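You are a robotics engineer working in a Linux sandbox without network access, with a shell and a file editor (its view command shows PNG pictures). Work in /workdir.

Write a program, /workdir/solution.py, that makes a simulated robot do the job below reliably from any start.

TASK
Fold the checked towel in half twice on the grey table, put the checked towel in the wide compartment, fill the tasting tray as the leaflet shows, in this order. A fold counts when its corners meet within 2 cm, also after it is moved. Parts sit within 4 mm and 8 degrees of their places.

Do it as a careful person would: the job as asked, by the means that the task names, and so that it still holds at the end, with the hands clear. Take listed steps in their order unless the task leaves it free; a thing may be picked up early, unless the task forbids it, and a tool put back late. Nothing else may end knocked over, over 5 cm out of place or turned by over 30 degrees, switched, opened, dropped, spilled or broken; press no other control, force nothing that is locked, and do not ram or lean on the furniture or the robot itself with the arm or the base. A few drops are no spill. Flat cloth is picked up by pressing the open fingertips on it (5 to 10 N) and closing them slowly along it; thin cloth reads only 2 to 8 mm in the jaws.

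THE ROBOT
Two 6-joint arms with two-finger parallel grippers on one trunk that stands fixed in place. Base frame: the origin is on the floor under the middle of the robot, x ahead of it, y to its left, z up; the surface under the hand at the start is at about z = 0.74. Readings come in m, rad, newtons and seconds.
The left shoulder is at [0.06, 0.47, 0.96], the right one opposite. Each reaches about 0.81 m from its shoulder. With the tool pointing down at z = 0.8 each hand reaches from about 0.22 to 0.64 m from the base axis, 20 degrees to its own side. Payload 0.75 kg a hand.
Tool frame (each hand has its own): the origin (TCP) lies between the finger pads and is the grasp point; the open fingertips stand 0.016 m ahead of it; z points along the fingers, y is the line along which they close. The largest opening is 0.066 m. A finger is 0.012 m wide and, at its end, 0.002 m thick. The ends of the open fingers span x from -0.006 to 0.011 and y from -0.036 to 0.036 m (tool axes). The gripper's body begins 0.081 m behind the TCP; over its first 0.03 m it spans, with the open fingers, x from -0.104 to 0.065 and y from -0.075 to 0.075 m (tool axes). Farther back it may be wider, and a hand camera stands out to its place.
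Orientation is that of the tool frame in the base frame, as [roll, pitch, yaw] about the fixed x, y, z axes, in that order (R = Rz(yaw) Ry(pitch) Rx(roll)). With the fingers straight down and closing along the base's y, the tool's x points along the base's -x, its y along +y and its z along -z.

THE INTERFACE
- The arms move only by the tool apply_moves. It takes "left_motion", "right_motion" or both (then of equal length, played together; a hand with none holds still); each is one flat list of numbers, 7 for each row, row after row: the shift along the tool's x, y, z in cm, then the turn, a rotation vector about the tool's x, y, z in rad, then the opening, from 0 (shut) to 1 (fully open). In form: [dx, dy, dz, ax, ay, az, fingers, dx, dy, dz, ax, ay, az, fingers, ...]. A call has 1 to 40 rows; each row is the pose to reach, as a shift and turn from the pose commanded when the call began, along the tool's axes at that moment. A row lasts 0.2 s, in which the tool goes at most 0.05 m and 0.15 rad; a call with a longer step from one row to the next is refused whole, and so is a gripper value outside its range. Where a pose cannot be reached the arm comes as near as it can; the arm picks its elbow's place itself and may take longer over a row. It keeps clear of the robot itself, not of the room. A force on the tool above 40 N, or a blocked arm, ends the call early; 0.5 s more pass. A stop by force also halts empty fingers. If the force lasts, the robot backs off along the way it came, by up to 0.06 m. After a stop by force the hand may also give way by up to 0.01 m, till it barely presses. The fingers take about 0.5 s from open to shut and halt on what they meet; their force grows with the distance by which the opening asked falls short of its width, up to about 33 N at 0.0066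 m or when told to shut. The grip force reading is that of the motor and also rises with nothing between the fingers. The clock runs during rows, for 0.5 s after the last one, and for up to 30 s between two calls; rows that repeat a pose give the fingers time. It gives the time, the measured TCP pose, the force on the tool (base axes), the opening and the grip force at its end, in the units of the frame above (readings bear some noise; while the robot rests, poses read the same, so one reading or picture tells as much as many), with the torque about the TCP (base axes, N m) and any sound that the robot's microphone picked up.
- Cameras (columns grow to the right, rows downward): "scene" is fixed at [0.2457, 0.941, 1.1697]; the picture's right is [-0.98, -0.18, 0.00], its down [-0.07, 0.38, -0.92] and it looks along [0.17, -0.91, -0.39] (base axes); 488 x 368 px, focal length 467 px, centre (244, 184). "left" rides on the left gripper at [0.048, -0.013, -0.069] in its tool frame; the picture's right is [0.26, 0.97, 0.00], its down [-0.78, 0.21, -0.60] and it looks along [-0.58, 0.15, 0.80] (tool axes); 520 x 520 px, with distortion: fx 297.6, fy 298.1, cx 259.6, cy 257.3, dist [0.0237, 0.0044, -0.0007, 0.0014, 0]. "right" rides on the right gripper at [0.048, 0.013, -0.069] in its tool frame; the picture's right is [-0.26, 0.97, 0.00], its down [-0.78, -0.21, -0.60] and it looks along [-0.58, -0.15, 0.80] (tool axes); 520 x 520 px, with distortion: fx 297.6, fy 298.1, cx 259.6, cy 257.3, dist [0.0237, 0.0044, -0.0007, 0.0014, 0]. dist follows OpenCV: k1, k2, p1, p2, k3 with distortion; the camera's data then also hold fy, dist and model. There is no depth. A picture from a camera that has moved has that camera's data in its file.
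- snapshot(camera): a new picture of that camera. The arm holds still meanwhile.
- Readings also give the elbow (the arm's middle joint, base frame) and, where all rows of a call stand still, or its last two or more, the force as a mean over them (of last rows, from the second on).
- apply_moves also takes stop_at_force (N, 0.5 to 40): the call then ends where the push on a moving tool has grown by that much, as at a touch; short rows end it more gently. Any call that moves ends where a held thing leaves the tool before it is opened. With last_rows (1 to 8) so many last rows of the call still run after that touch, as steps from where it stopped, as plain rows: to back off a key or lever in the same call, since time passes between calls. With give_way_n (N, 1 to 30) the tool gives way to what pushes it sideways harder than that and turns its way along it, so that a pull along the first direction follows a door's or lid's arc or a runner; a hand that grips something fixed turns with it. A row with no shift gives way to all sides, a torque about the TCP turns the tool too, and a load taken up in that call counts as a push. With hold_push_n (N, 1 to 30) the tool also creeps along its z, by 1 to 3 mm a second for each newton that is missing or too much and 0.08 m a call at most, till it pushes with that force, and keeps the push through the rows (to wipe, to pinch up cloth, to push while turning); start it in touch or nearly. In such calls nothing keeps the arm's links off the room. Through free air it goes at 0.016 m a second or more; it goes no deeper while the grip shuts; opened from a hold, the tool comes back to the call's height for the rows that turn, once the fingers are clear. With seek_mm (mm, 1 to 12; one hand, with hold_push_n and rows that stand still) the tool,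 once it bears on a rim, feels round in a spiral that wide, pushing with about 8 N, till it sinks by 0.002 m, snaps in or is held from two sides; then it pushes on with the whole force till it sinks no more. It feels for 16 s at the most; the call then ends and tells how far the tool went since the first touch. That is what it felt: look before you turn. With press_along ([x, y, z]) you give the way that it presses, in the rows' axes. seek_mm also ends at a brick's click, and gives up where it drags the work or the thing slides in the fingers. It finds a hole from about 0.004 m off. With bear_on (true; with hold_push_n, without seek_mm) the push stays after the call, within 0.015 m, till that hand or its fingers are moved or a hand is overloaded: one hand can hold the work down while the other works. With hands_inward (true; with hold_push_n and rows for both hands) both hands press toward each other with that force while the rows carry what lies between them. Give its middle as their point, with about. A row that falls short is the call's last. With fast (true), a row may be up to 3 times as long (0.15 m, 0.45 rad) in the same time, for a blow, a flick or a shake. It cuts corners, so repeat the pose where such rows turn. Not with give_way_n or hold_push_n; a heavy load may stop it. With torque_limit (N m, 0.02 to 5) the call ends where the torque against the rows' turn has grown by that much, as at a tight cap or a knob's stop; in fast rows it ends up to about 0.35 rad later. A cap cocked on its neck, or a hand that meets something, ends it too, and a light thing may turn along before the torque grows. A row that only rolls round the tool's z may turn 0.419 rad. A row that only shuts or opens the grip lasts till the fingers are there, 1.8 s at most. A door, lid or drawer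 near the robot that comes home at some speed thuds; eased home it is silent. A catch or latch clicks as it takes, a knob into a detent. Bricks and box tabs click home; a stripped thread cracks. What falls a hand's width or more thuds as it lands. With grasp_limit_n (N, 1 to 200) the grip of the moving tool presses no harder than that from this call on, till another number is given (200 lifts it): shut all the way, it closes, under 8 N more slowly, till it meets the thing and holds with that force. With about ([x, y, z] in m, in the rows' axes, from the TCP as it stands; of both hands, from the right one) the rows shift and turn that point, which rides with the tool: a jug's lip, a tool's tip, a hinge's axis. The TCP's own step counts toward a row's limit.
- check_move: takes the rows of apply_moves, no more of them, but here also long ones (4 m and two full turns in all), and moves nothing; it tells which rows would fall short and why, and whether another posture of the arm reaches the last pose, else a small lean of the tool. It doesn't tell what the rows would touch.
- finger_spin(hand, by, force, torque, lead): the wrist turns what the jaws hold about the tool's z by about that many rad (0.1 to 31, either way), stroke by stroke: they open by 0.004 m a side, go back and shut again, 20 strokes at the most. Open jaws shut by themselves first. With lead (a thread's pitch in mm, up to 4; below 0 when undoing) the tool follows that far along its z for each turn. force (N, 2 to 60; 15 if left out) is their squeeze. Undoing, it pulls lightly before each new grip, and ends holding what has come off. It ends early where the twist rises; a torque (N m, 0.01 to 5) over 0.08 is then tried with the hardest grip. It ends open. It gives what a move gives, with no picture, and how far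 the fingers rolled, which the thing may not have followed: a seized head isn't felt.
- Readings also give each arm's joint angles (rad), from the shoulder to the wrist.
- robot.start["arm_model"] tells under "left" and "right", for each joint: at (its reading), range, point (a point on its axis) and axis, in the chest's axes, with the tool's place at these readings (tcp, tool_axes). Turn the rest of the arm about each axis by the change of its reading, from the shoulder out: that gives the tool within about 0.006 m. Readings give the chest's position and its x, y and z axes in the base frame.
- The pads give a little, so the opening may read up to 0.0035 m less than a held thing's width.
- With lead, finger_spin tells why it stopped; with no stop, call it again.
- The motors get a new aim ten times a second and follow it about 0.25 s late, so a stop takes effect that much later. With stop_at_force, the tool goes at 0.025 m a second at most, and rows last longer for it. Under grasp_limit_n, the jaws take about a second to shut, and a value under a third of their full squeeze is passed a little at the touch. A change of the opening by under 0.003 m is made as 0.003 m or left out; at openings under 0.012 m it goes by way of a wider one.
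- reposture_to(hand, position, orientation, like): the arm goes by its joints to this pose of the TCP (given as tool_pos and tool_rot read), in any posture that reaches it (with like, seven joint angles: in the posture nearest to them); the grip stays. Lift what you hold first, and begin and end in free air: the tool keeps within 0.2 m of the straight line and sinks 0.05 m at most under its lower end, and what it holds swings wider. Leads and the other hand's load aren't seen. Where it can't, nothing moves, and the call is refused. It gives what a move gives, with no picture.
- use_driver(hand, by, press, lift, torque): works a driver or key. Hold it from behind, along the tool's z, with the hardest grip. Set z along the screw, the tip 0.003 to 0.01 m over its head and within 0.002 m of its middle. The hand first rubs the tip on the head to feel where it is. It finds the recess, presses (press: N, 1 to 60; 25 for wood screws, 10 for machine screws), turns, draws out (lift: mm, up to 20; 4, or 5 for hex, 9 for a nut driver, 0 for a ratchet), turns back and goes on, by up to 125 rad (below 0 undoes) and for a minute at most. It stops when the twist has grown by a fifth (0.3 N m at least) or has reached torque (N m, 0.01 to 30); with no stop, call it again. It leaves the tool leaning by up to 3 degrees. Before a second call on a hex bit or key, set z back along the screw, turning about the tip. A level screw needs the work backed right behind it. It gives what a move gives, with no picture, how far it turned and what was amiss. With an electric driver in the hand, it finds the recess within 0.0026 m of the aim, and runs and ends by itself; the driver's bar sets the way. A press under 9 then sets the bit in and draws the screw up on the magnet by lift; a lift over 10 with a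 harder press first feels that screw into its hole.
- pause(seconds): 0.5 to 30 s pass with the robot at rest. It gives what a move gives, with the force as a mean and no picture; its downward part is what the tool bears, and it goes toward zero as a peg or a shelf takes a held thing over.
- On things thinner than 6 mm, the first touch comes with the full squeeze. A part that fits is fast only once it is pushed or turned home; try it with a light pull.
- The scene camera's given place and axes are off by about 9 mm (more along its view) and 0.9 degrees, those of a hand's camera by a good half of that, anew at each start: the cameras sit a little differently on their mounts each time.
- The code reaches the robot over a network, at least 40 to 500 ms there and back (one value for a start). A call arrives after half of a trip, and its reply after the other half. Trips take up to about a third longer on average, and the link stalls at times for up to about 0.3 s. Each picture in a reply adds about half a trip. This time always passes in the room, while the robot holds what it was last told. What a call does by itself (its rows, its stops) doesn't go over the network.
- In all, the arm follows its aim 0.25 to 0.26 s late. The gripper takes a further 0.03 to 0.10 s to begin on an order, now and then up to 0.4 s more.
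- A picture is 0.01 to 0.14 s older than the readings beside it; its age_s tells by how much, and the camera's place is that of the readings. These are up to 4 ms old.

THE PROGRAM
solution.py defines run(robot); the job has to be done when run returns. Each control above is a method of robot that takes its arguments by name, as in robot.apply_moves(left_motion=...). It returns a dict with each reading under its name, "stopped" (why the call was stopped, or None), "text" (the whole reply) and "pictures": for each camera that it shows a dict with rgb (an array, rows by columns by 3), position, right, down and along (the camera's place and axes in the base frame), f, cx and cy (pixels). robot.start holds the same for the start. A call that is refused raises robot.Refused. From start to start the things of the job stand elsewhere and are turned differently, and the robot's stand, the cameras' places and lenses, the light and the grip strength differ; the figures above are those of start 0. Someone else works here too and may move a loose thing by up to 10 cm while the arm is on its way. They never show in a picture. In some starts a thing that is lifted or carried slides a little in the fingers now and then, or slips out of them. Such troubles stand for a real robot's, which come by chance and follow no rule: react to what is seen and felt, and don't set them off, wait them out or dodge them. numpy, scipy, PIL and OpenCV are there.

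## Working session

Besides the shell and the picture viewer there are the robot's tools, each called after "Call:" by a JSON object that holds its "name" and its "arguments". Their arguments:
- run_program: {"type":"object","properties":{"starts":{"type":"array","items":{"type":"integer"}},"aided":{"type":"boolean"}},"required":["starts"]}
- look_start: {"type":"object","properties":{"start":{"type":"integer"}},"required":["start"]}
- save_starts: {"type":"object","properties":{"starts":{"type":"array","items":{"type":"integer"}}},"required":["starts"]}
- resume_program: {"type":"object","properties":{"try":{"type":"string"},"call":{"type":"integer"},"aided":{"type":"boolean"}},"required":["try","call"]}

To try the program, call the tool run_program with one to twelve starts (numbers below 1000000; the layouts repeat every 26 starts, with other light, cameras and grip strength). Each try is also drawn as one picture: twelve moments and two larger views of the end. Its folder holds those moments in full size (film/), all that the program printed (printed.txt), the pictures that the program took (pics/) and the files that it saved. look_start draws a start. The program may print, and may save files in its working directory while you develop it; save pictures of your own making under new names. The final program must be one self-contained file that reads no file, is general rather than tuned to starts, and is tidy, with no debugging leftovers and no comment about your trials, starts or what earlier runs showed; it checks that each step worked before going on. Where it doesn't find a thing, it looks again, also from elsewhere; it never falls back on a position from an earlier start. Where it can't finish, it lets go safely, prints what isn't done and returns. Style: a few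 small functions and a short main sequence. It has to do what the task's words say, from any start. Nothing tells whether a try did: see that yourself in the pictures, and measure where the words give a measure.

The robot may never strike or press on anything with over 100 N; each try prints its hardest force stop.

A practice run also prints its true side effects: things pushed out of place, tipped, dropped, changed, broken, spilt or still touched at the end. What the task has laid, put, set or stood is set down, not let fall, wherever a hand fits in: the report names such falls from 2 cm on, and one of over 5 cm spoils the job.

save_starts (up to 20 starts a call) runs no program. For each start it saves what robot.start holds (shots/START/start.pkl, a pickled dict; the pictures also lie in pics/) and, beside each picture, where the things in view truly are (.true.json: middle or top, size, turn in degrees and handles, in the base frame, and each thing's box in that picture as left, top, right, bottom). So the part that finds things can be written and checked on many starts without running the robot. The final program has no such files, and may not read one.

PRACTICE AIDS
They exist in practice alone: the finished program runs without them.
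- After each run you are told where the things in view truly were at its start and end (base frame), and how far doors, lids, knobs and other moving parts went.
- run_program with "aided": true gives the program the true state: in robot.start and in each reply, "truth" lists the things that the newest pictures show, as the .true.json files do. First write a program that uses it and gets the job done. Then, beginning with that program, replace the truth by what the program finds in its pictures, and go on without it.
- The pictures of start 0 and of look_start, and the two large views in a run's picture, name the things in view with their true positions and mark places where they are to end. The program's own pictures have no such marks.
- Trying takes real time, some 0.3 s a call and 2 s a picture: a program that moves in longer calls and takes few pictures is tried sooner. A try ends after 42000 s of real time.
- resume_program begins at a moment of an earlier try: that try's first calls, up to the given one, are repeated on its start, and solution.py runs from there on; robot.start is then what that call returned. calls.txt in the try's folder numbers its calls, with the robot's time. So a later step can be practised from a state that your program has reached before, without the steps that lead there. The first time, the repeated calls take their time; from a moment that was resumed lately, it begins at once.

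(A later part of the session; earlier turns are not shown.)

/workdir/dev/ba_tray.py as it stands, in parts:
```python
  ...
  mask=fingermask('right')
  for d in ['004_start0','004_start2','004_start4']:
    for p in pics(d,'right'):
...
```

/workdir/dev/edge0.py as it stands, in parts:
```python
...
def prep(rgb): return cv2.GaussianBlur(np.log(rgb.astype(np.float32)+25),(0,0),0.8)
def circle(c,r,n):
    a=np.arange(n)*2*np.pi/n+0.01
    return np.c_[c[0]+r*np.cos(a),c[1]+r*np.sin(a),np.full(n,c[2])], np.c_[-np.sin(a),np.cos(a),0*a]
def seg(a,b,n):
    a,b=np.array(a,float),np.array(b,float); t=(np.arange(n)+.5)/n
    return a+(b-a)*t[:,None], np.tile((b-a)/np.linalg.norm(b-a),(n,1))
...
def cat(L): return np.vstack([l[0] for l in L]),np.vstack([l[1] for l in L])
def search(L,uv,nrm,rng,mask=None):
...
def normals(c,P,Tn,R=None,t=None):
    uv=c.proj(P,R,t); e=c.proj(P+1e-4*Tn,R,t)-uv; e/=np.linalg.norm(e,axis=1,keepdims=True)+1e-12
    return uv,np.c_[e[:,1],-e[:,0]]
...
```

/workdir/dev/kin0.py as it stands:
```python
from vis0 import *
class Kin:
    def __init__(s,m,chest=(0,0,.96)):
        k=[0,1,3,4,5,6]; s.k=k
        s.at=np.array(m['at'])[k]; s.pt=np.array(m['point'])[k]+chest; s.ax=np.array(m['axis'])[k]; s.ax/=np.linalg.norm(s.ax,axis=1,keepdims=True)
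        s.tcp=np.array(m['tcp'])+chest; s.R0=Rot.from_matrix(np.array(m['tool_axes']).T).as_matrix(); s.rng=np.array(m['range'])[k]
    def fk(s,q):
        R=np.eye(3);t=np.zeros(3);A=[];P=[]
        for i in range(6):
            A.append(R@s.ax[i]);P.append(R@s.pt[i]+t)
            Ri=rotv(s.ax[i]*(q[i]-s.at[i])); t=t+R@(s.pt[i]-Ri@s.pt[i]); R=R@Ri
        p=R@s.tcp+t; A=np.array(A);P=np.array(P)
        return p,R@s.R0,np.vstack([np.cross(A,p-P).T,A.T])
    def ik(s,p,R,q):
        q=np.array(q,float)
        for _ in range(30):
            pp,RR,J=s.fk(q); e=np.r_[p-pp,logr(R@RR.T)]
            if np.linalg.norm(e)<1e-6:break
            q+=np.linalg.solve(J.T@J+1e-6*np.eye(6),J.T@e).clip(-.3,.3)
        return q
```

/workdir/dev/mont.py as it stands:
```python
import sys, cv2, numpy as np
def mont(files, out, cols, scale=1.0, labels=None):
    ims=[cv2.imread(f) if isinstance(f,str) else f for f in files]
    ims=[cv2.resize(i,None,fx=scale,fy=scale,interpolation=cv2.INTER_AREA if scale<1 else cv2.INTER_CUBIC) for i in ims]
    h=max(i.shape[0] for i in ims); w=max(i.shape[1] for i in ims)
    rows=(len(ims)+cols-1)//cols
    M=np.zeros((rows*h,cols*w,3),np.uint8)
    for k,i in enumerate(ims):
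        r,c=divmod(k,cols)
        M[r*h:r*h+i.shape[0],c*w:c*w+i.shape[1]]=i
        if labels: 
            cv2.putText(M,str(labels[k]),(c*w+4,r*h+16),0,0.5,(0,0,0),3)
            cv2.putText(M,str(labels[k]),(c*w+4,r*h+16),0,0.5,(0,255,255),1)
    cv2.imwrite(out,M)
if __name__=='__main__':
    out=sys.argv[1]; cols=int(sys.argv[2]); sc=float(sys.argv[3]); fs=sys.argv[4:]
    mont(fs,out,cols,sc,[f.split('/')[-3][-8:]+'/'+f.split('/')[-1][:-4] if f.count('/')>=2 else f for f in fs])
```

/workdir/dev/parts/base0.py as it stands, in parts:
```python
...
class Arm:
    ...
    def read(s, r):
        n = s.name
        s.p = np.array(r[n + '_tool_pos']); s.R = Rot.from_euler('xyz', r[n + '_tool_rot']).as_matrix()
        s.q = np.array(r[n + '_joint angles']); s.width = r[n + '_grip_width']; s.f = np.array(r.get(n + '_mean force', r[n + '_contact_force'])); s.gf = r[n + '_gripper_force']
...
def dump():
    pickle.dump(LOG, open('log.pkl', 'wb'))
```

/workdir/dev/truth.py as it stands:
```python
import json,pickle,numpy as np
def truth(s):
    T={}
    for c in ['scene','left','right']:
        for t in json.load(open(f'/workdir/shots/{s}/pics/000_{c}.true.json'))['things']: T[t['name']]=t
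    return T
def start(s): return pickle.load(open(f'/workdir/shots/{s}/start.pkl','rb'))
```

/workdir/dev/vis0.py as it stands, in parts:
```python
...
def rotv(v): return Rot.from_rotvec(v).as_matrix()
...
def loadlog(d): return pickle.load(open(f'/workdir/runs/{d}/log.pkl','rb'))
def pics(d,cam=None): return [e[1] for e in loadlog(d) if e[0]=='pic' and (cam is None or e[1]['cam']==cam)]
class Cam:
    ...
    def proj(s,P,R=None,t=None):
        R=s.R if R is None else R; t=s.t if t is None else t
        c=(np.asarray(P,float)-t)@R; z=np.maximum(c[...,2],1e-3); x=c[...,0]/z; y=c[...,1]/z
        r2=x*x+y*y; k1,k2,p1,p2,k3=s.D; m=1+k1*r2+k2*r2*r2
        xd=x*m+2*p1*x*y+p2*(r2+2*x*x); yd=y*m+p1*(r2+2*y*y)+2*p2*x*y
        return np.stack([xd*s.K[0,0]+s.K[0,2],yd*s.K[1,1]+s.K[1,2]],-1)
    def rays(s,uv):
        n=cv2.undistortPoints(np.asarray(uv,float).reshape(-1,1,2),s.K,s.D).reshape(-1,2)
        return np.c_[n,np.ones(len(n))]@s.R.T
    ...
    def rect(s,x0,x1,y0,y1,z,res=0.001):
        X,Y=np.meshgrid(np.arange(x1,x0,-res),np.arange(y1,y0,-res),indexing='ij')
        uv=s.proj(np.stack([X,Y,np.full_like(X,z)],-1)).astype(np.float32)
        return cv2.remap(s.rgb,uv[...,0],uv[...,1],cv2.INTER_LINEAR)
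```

View /workdir/dev/m.png

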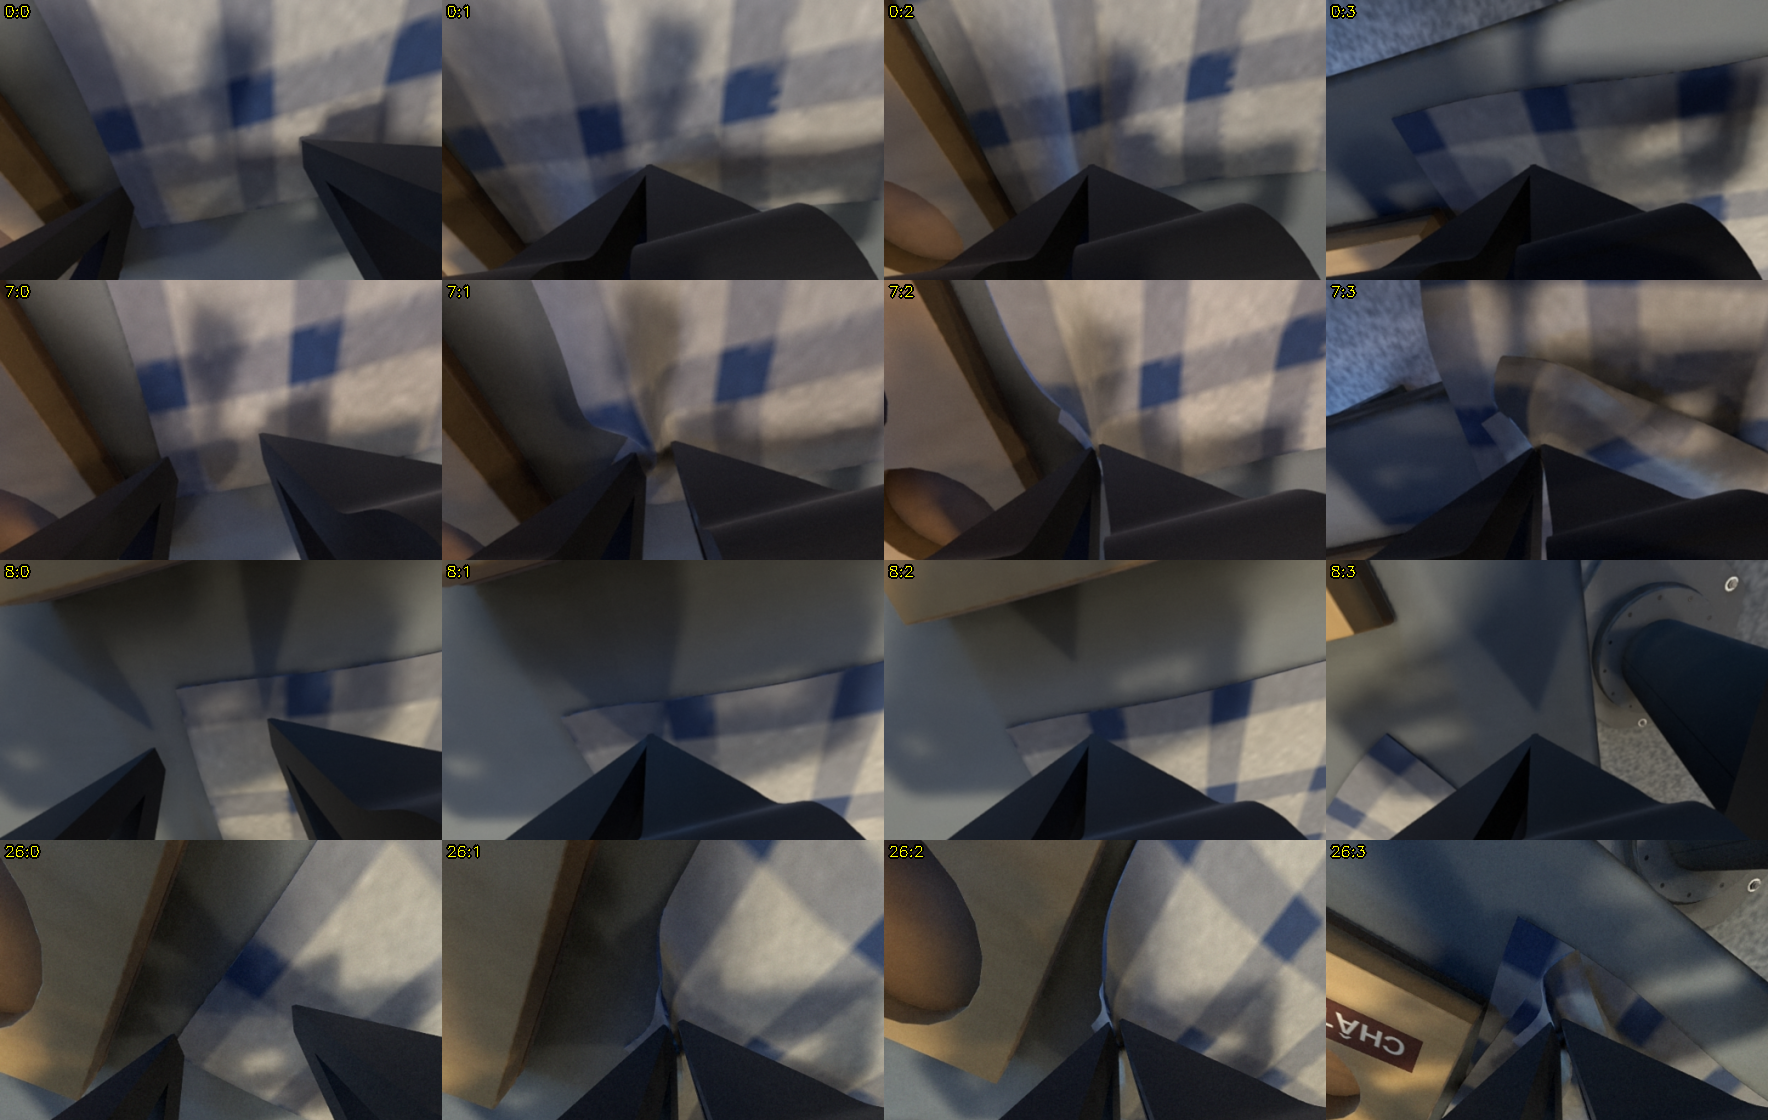

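View /workdir/runs/005_start8/film.png

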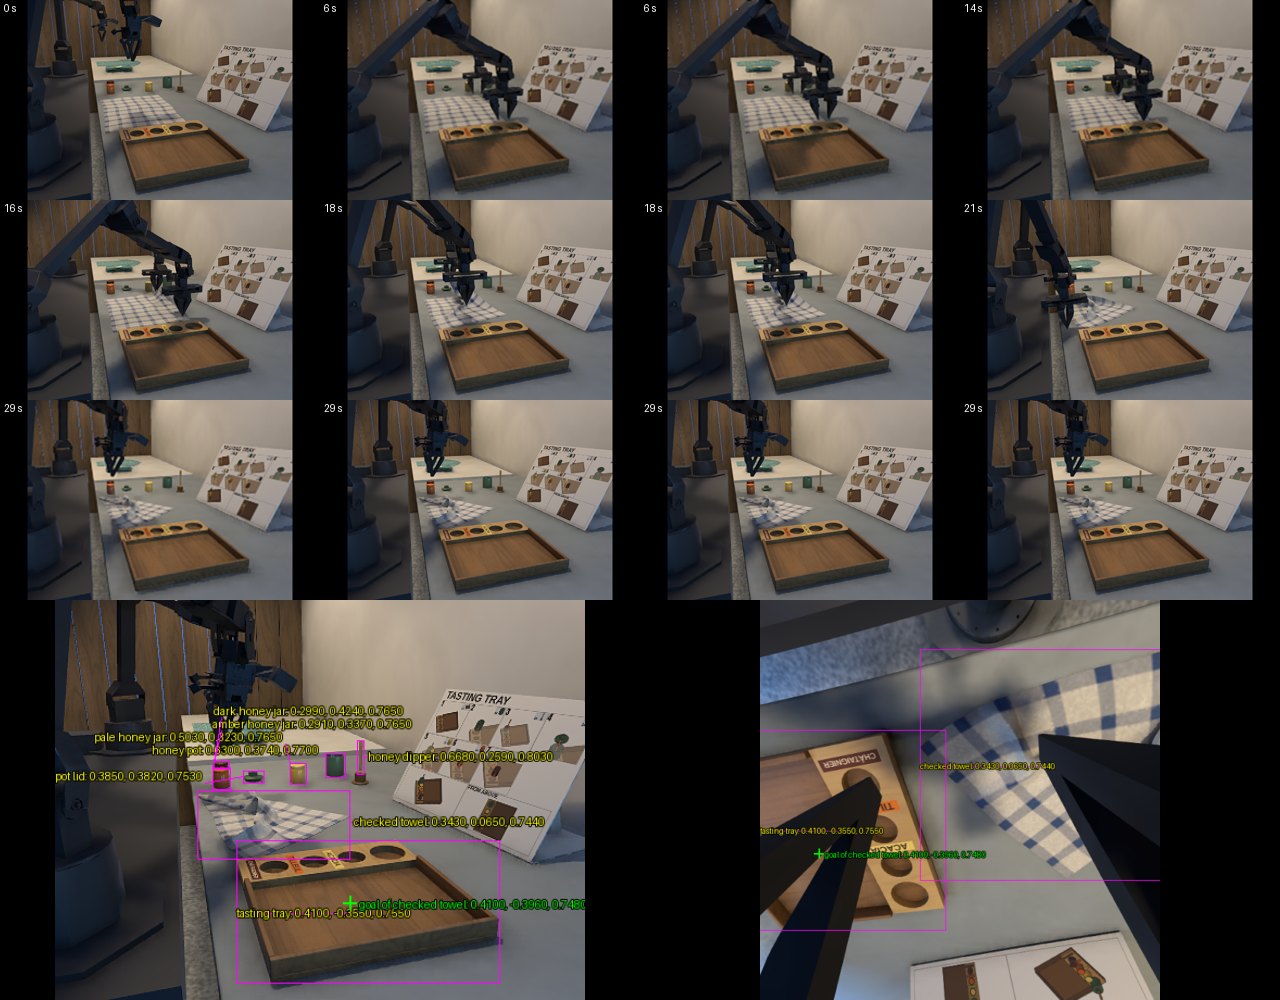

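```bash
cd /workdir/dev; python3 - <<'E'
from vis0 import *
from mont import mont
ims=[]
for d,h in [('004_start0','right'),('004_start4','left')]:
    m=np.mean([p['rgb'] for p in pics(d,h)],0)
    m=(255*(m/160).clip(0,1)**0.6).astype(np.uint8)[...,::-1]
    m=cv2.resize(m,None,fx=1.75,fy=1.75,interpolation=cv2.INTER_CUBIC)
    for k in range(0,520,50):
        cv2.putText(m,str(k),(int(k*1.75),12),0,.4,(0,0,255)); cv2.putText(m,str(k),(0,int(k*1.75)),0,.4,(0,0,255))
        for j in range(0,520,50): cv2.circle(m,(int(k*1.75),int(j*1.75)),1,(0,0,255),-1)
    ims.append(m)
mont(ims,'m.png',2)
E
```

```text
(no output)
```

View /workdir/dev/m.png

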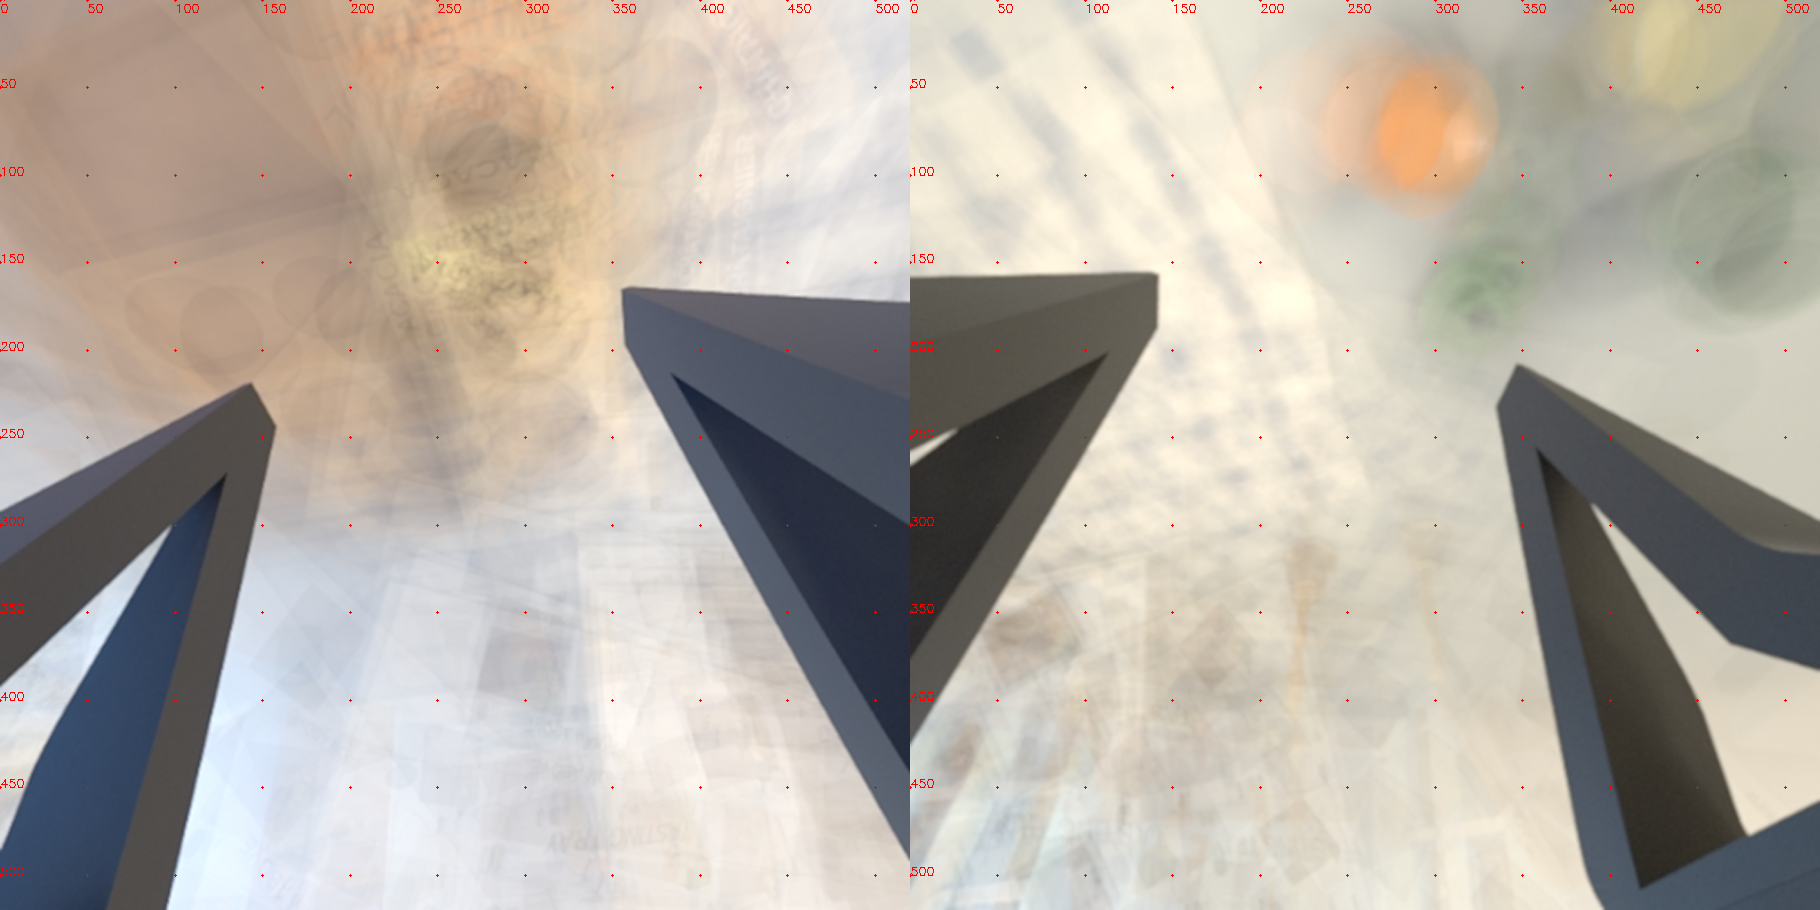

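```bash
cd /workdir/dev; cat > ba_finger.py <<'E'
from edge0 import *
from truth import start
np.set_printoptions(precision=2,suppress=True,linewidth=200)
C=[]
for s in range(40):
    st=start(s)
    for h in ('left','right'):
        c=Cam(st['pictures'][h]); Rt=Rot.from_euler('xyz',st[h+'_tool_rot']).as_matrix()
        c.t=Rt.T@(c.t-st[h+'_tool_pos']); c.R=Rt.T@c.R; c.h=h; c.w=st[h+'_grip_width']; C.append(c)
for h in ('left','right'):
    t=np.array([c.t for c in C if c.h==h])*1000; r=Rot.from_matrix([c.R for c in C if c.h==h]); m=r.mean()
    print(h,t.mean(0),t.std(0),np.array2string(m.as_rotvec(),precision=4),np.degrees((m.inv()*r).as_rotvec()).std(0))
    for c in C:
        if c.h==h: c.t=t.mean(0)/1000; c.R=m.as_matrix()
c=C[1]
def onplane(uv,y):
    d=c.rays(uv); return c.t+d*((y-c.t[1])/d[:,1])[:,None]
print(onplane([(143,218),(157,244),(96,519),(0,325)],-.033)*1000); print(onplane([(356,165),(357,197),(519,490),(519,229)],.033)*1000)
# xa xb xc(z=-.04) xd yd(z=-.02) zt t
g0=np.array([.0045,-.0045,-.022,.018,.014,.016,.0015])
def model(g,w=.066):
    xa,xb,xc,xd,yd,zt,th=g; L=[]
    for s in(-1,1):
        y=s*w/2
        L+=[seg((xa-.001,y,zt),(xb+.001,y,zt),8),seg((xb,y,zt),(xc,y,-.04),20),seg((xa,y+s*th,zt),(xd,y+s*yd,-.02),20)]
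    return cat(L)
def init(c):
    m=cv2.GaussianBlur(np.log(c.rgb.max(2).astype(np.float32)+25),(0,0),1.5)
    P,Tn=model(g0,c.w); best=(-9,0)
    gr=np.arange(-.009,.0091,.001); D=np.stack(np.meshgrid(gr,gr,gr),-1).reshape(-1,3)
    uv,n=normals(c,P,Tn); sg=np.r_[np.ones(28),-np.ones(20),-np.ones(28),np.ones(20)]
    U=c.proj(P[None]-D[:,None])
    def sm(U):
        u=U.round().astype(int).clip(0,519); return m[u[...,1],u[...,0]]
    sc=np.minimum(abs(sm(U+4*n)-sm(U-4*n)),.5).mean(1)
    return np.r_[0,0,0,D[sc.argmax()]]
X=np.array([init(c) for c in C]); LL=[prep(c.rgb) for c in C]; g=g0.copy()
sig=np.r_[[.006]*3,[.004]*3]
for it,rng in enumerate([12,12,8,8,6,4,3,3,2.5]):
    obs=[]
    for c,L,x in zip(C,LL,X):
        uv,n=normals(c,*model(g,c.w),rotv(x[:3])@c.R,c.t+x[3:]); d,ok,_=search(L,uv,n,rng); obs.append((uv+n*d[:,None],n,ok))
    def res(i,x,P):
        c=C[i];u,n,ok=obs[i]; return ((c.proj(P[ok],rotv(x[:3])@c.R,c.t+x[3:])-u[ok])*n[ok]).sum(1)
    for sub in range(4):
        H=np.eye(len(g))*1e3;b=np.zeros(len(g));st=[];rr=[]
        for i,x in enumerate(X):
            w_=C[i].w; r=res(i,x,model(g,w_)[0]); w=1/(1+(r/(0.2*rng))**2)/(.3*rng)**2; rr.append(np.median(abs(r)))
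            A=np.array([(res(i,x+1e-6*e,model(g,w_)[0])-r)/1e-6 for e in np.eye(6)]).T; B=np.array([(res(i,x,model(g+1e-6*e,w_)[0])-r)/1e-6 for e in np.eye(len(g))]).T
            AA=A.T@(A*w[:,None])+np.diag(1/sig**2);AB=A.T@(B*w[:,None]);Ar=A.T@(r*w)+x/sig**2; iA=np.linalg.inv(AA)
            H+=B.T@(B*w[:,None])-AB.T@iA@AB; b+=B.T@(r*w)-AB.T@iA@Ar; st.append((iA,AB,Ar))
        dg=-np.linalg.solve(H,b); g+=dg
        for i,(iA,AB,Ar) in enumerate(st): X[i]-=iA@(Ar+AB@dg)
    print(it,np.median(rr).round(2),np.max(rr).round(2),g*1000)
for k in (0,1): print(np.degrees(X[k::2,:3]).mean(0),np.degrees(X[k::2,:3]).std(0),X[k::2,3:].mean(0)*1000,X[k::2,3:].std(0)*1000, abs(X[k::2,3:]).max(0)*1000)
print([ (s,np.degrees(X[2*s+1,:3]),X[2*s+1,3:]*1000) for s in (0,2,4)])
print(np.sort(rr)[-8:])
E
time python3 ba_finger.py
```

```text
left [ 47.6  -12.58 -68.89] [0.99 0.93 0.28] [-0.5441 -0.4184  1.2641] [0.04 0.05 0.06]
right [ 47.79  12.59 -69.74] [0.58 0.54 0.33] [-0.4484 -0.5823  1.7593] [0.05 0.06 0.06]
[[ 13.83 -33.    10.04]
 [  4.31 -33.     9.62]
 [-11.55 -33.   -54.05]
 [ 24.24 -33.   -40.04]]
[[  9.03  33.    21.12]
 [ -2.8   33.    22.84]
 [ -8.08  33.   -55.38]
 [ 26.38  33.   -44.35]]
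0 1.62 3.14 [  6.12  -2.01 -14.98  20.58   7.82  19.1    4.06]
1 0.66 4.06 [  7.43  -2.04 -14.12  18.04  13.06  19.66   1.06]
2 0.38 2.37 [  8.37  -1.98 -13.97  17.25  13.66  19.78  -1.24]
3 0.42 2.29 [  8.62  -2.   -13.81  17.25  13.17  19.45  -1.93]
4 0.32 1.9 [  8.69  -2.   -13.81  17.54  12.32  19.57  -2.14]
5 0.23 1.37 [  8.66  -2.01 -13.88  17.65  11.95  19.63  -2.05]
6 0.18 1.11 [  8.58  -2.04 -13.95  17.64  11.94  19.59  -1.79]
7 0.17 1.06 [  8.52  -2.06 -13.98  17.55  12.05  19.44  -1.6 ]
8 0.14 0.83 [  8.44  -2.08 -14.06  17.49  12.29  19.52  -1.35]
[ 0.51  0.   -0.37] [0.47 0.3  0.46] [ 0.53 -1.42 -1.05] [3.76 3.78 5.81] [10.15  8.03 11.63]
[-0.41 -0.01  0.21] [0.37 0.38 0.33] [-0.53  0.3   1.17] [3.08 2.72 6.05] [ 7.18  7.5  12.05]
[(0, array([-0.98, -0.51,  0.02]), array([-3.76,  0.41,  5.76])), (2, array([-0.69, -0.54,  0.01]), array([-4.4 ,  1.09,  7.68])), (4, array([-0.59, -0.06,  0.76]), array([-4.06,  1.34, -4.72]))]
[0.36 0.37 0.38 0.41 0.42 0.56 0.69 0.83]
real	0m15.173s
user	0m13.445s
sys	0m1.749s
```

```bash
cd /workdir/dev; python3 - <<'E'
import re
s=open('ba_finger.py').read()
s=s.replace("g0=np.array([.0045,-.0045,-.022,.018,.014,.016,.0015])","g0=np.array([.0084,-.002,-.014,.0175,.012,.018,.0,0,0,0])")
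s=s.replace("xa,xb,xc,xd,yd,zt,th=g","xa,xb,xc,xd,yd,zt,th,y0,yc,dz=g").replace("y=s*w/2","y=s*(w/2+y0)").replace("(xc,y,-.04)","(xc,y+s*yc,-.04)").replace("seg((xa-.001,y,zt),","seg((xa-.001,y,zt+dz),")
s=s.replace("c=C[1]\n","""c=C[1]
import copy
for c_ in C: c_.more=[]
for s in (7,8,24,26,33):
    p=pics(f'005_start{s}','right')[0]; C[2*s+1].more.append((p['width'],prep(p['rgb'])))
""")
s=s.replace("""        uv,n=normals(c,*model(g,c.w),rotv(x[:3])@c.R,c.t+x[3:]); d,ok,_=search(L,uv,n,rng); obs.append((uv+n*d[:,None],n,ok))""",
"""        o=[]
        for w_,L_ in [(c.w,L)]+c.more:
            uv,n=normals(c,*model(g,w_),rotv(x[:3])@c.R,c.t+x[3:]); d,ok,_=search(L_,uv,n,rng); o.append((uv+n*d[:,None],n,ok))
        obs.append([np.concatenate([k[j] for k in o]) for j in range(3)])""")
s=s.replace("def res(i,x,P):\n        c=C[i];","def res(i,x,g):\n        c=C[i];P=np.vstack([model(g,w_)[0] for w_ in [c.w]+[m[0] for m in c.more]]);")
s=s.replace("model(g,w_)[0]); w=","g); w=").replace("res(i,x+1e-6*e,model(g,w_)[0])","res(i,x+1e-6*e,g)").replace("model(g+1e-6*e,w_)[0]","g+1e-6*e")
s=s.replace("[12,12,8,8,6,4,3,3,2.5]","[12,12,8,8,8,6,6,4,3,3,2.5,2.5]")
s+="print([(s,round(rr[2*s+1],2)) for s in (7,8,24,26,33)])\nc=C[1];print('along-view err std',(X[1::2,3:]@c.R).std(0)*1000,(X[0::2,3:]@C[0].R).std(0)*1000)\npickle.dump((g,X),open('ba_finger.pkl','wb'))"
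open('ba_finger.py','w').write(s)
E
time python3 ba_finger.py | tail -9
```

```text
9 0.08 0.36 [  8.38  -1.24 -21.19  15.64  17.51  15.87   2.28  -0.19   5.41  -0.07]
10 0.08 0.32 [  8.37  -1.25 -21.27  15.63  17.58  15.94   2.29  -0.18   5.44  -0.07]
11 0.08 0.32 [  8.37  -1.25 -21.26  15.62  17.57  15.89   2.29  -0.19   5.44  -0.07]
[-0.03 -0.02  0.04] [0.36 0.23 0.41] [ 0.37 -0.72 -0.65] [4.36 3.14 5.69] [12.46  6.43 11.93]
[0.09 0.02 0.04] [0.29 0.34 0.31] [-0.37  0.43  0.65] [3.55 2.92 5.15] [ 7.17  7.48 13.02]
[(0, array([-0.42, -0.24, -0.1 ]), array([-3.4 ,  1.2 ,  2.64])), (2, array([ 0.25, -0.3 ,  0.06]), array([-4.07,  2.6 ,  4.74])), (4, array([-0.01, -0.05, -0.51]), array([-6.25, -3.03,  2.16]))]
[0.15 0.17 0.17 0.17 0.19 0.22 0.29 0.32]
[(7, np.float64(0.14)), (8, np.float64(0.11)), (24, np.float64(0.07)), (26, np.float64(0.1)), (33, np.float64(0.22))]
along-view err std [3.01 3.01 5.43] [2.99 3.22 6.47]
real	0m23.252s
user	0m21.442s
sys	0m1.915s
```

```bash
cd /workdir
cd dev; python3 - <<'E'
from kin0 import *
np.set_printoptions(precision=1,suppress=True,linewidth=200)
for d in ['004_start0','004_start4']:
  st=loadlog(d)[0][1]
  for h in ('left','right'):
    P=pics(d,h); K=Kin(st['arm_model'][h])
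    A=np.array([p['R'].T@(Cam(p).t-p['p']) for p in P])*1000
    print(d,h,A.mean(0),A.std(0)); 
    if d[-1]=='0': print(A.T)
E
python3 - <<'E'
from vis0 import *
from truth import *
from mont import mont
ims=[]
for s in (0,3,5,9):
    c=Cam(start(s)['pictures']['right']); t=truth(s)['checked towel']['centre']
    ims.append(c.rect(t[0]-.2,t[0]+.2,t[1]-.25,t[1]+.2,.742,.001)[...,::-1])
mont(ims,'m.png',4)
E
```

```text
004_start0 left [ 47.9 -11.2 -68.9] [0.6 0.3 0.3]
[[ 47.7  47.1  47.2  47.9  47.8  47.8  48.1  48.2  48.4  49.   49.1  46.7  47.3  47.2  47.6  47.8  48.5  48.1]
 [-11.6 -10.8 -10.8 -11.  -11.3 -11.2 -11.2 -11.3 -11.2 -12.3 -11.7 -11.1 -11.1 -11.  -10.9 -11.  -11.1 -11. ]
 [-68.6 -69.2 -69.6 -68.6 -69.  -68.8 -68.9 -68.8 -68.7 -69.  -69.1 -68.7 -69.  -68.8 -68.9 -68.6 -69.1 -69.2]]
004_start0 right [ 48.   12.  -69.9] [0.4 0.3 0.3]
[[ 48.1  47.9  47.4  47.8  47.6  48.1  48.4  48.4  48.7  48.8  48.1  47.2  47.8  47.8  47.6  48.1  48.1  48.2]
 [ 11.6  11.7  11.9  11.7  11.9  12.   11.9  12.3  12.3  12.7  12.6  12.1  11.6  11.7  11.7  12.1  11.8  11.7]
 [-70.  -70.1 -69.1 -69.9 -69.8 -69.6 -70.  -69.9 -69.3 -69.8 -70.3 -69.9 -69.7 -69.8 -70.  -70.  -70.1 -69.9]]
004_start4 left [ 47.7 -13.6 -69. ] [0.5 0.2 0.1]
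004_start4 right [ 47.6  13.1 -69.7] [0.3 0.3 0.3]
```

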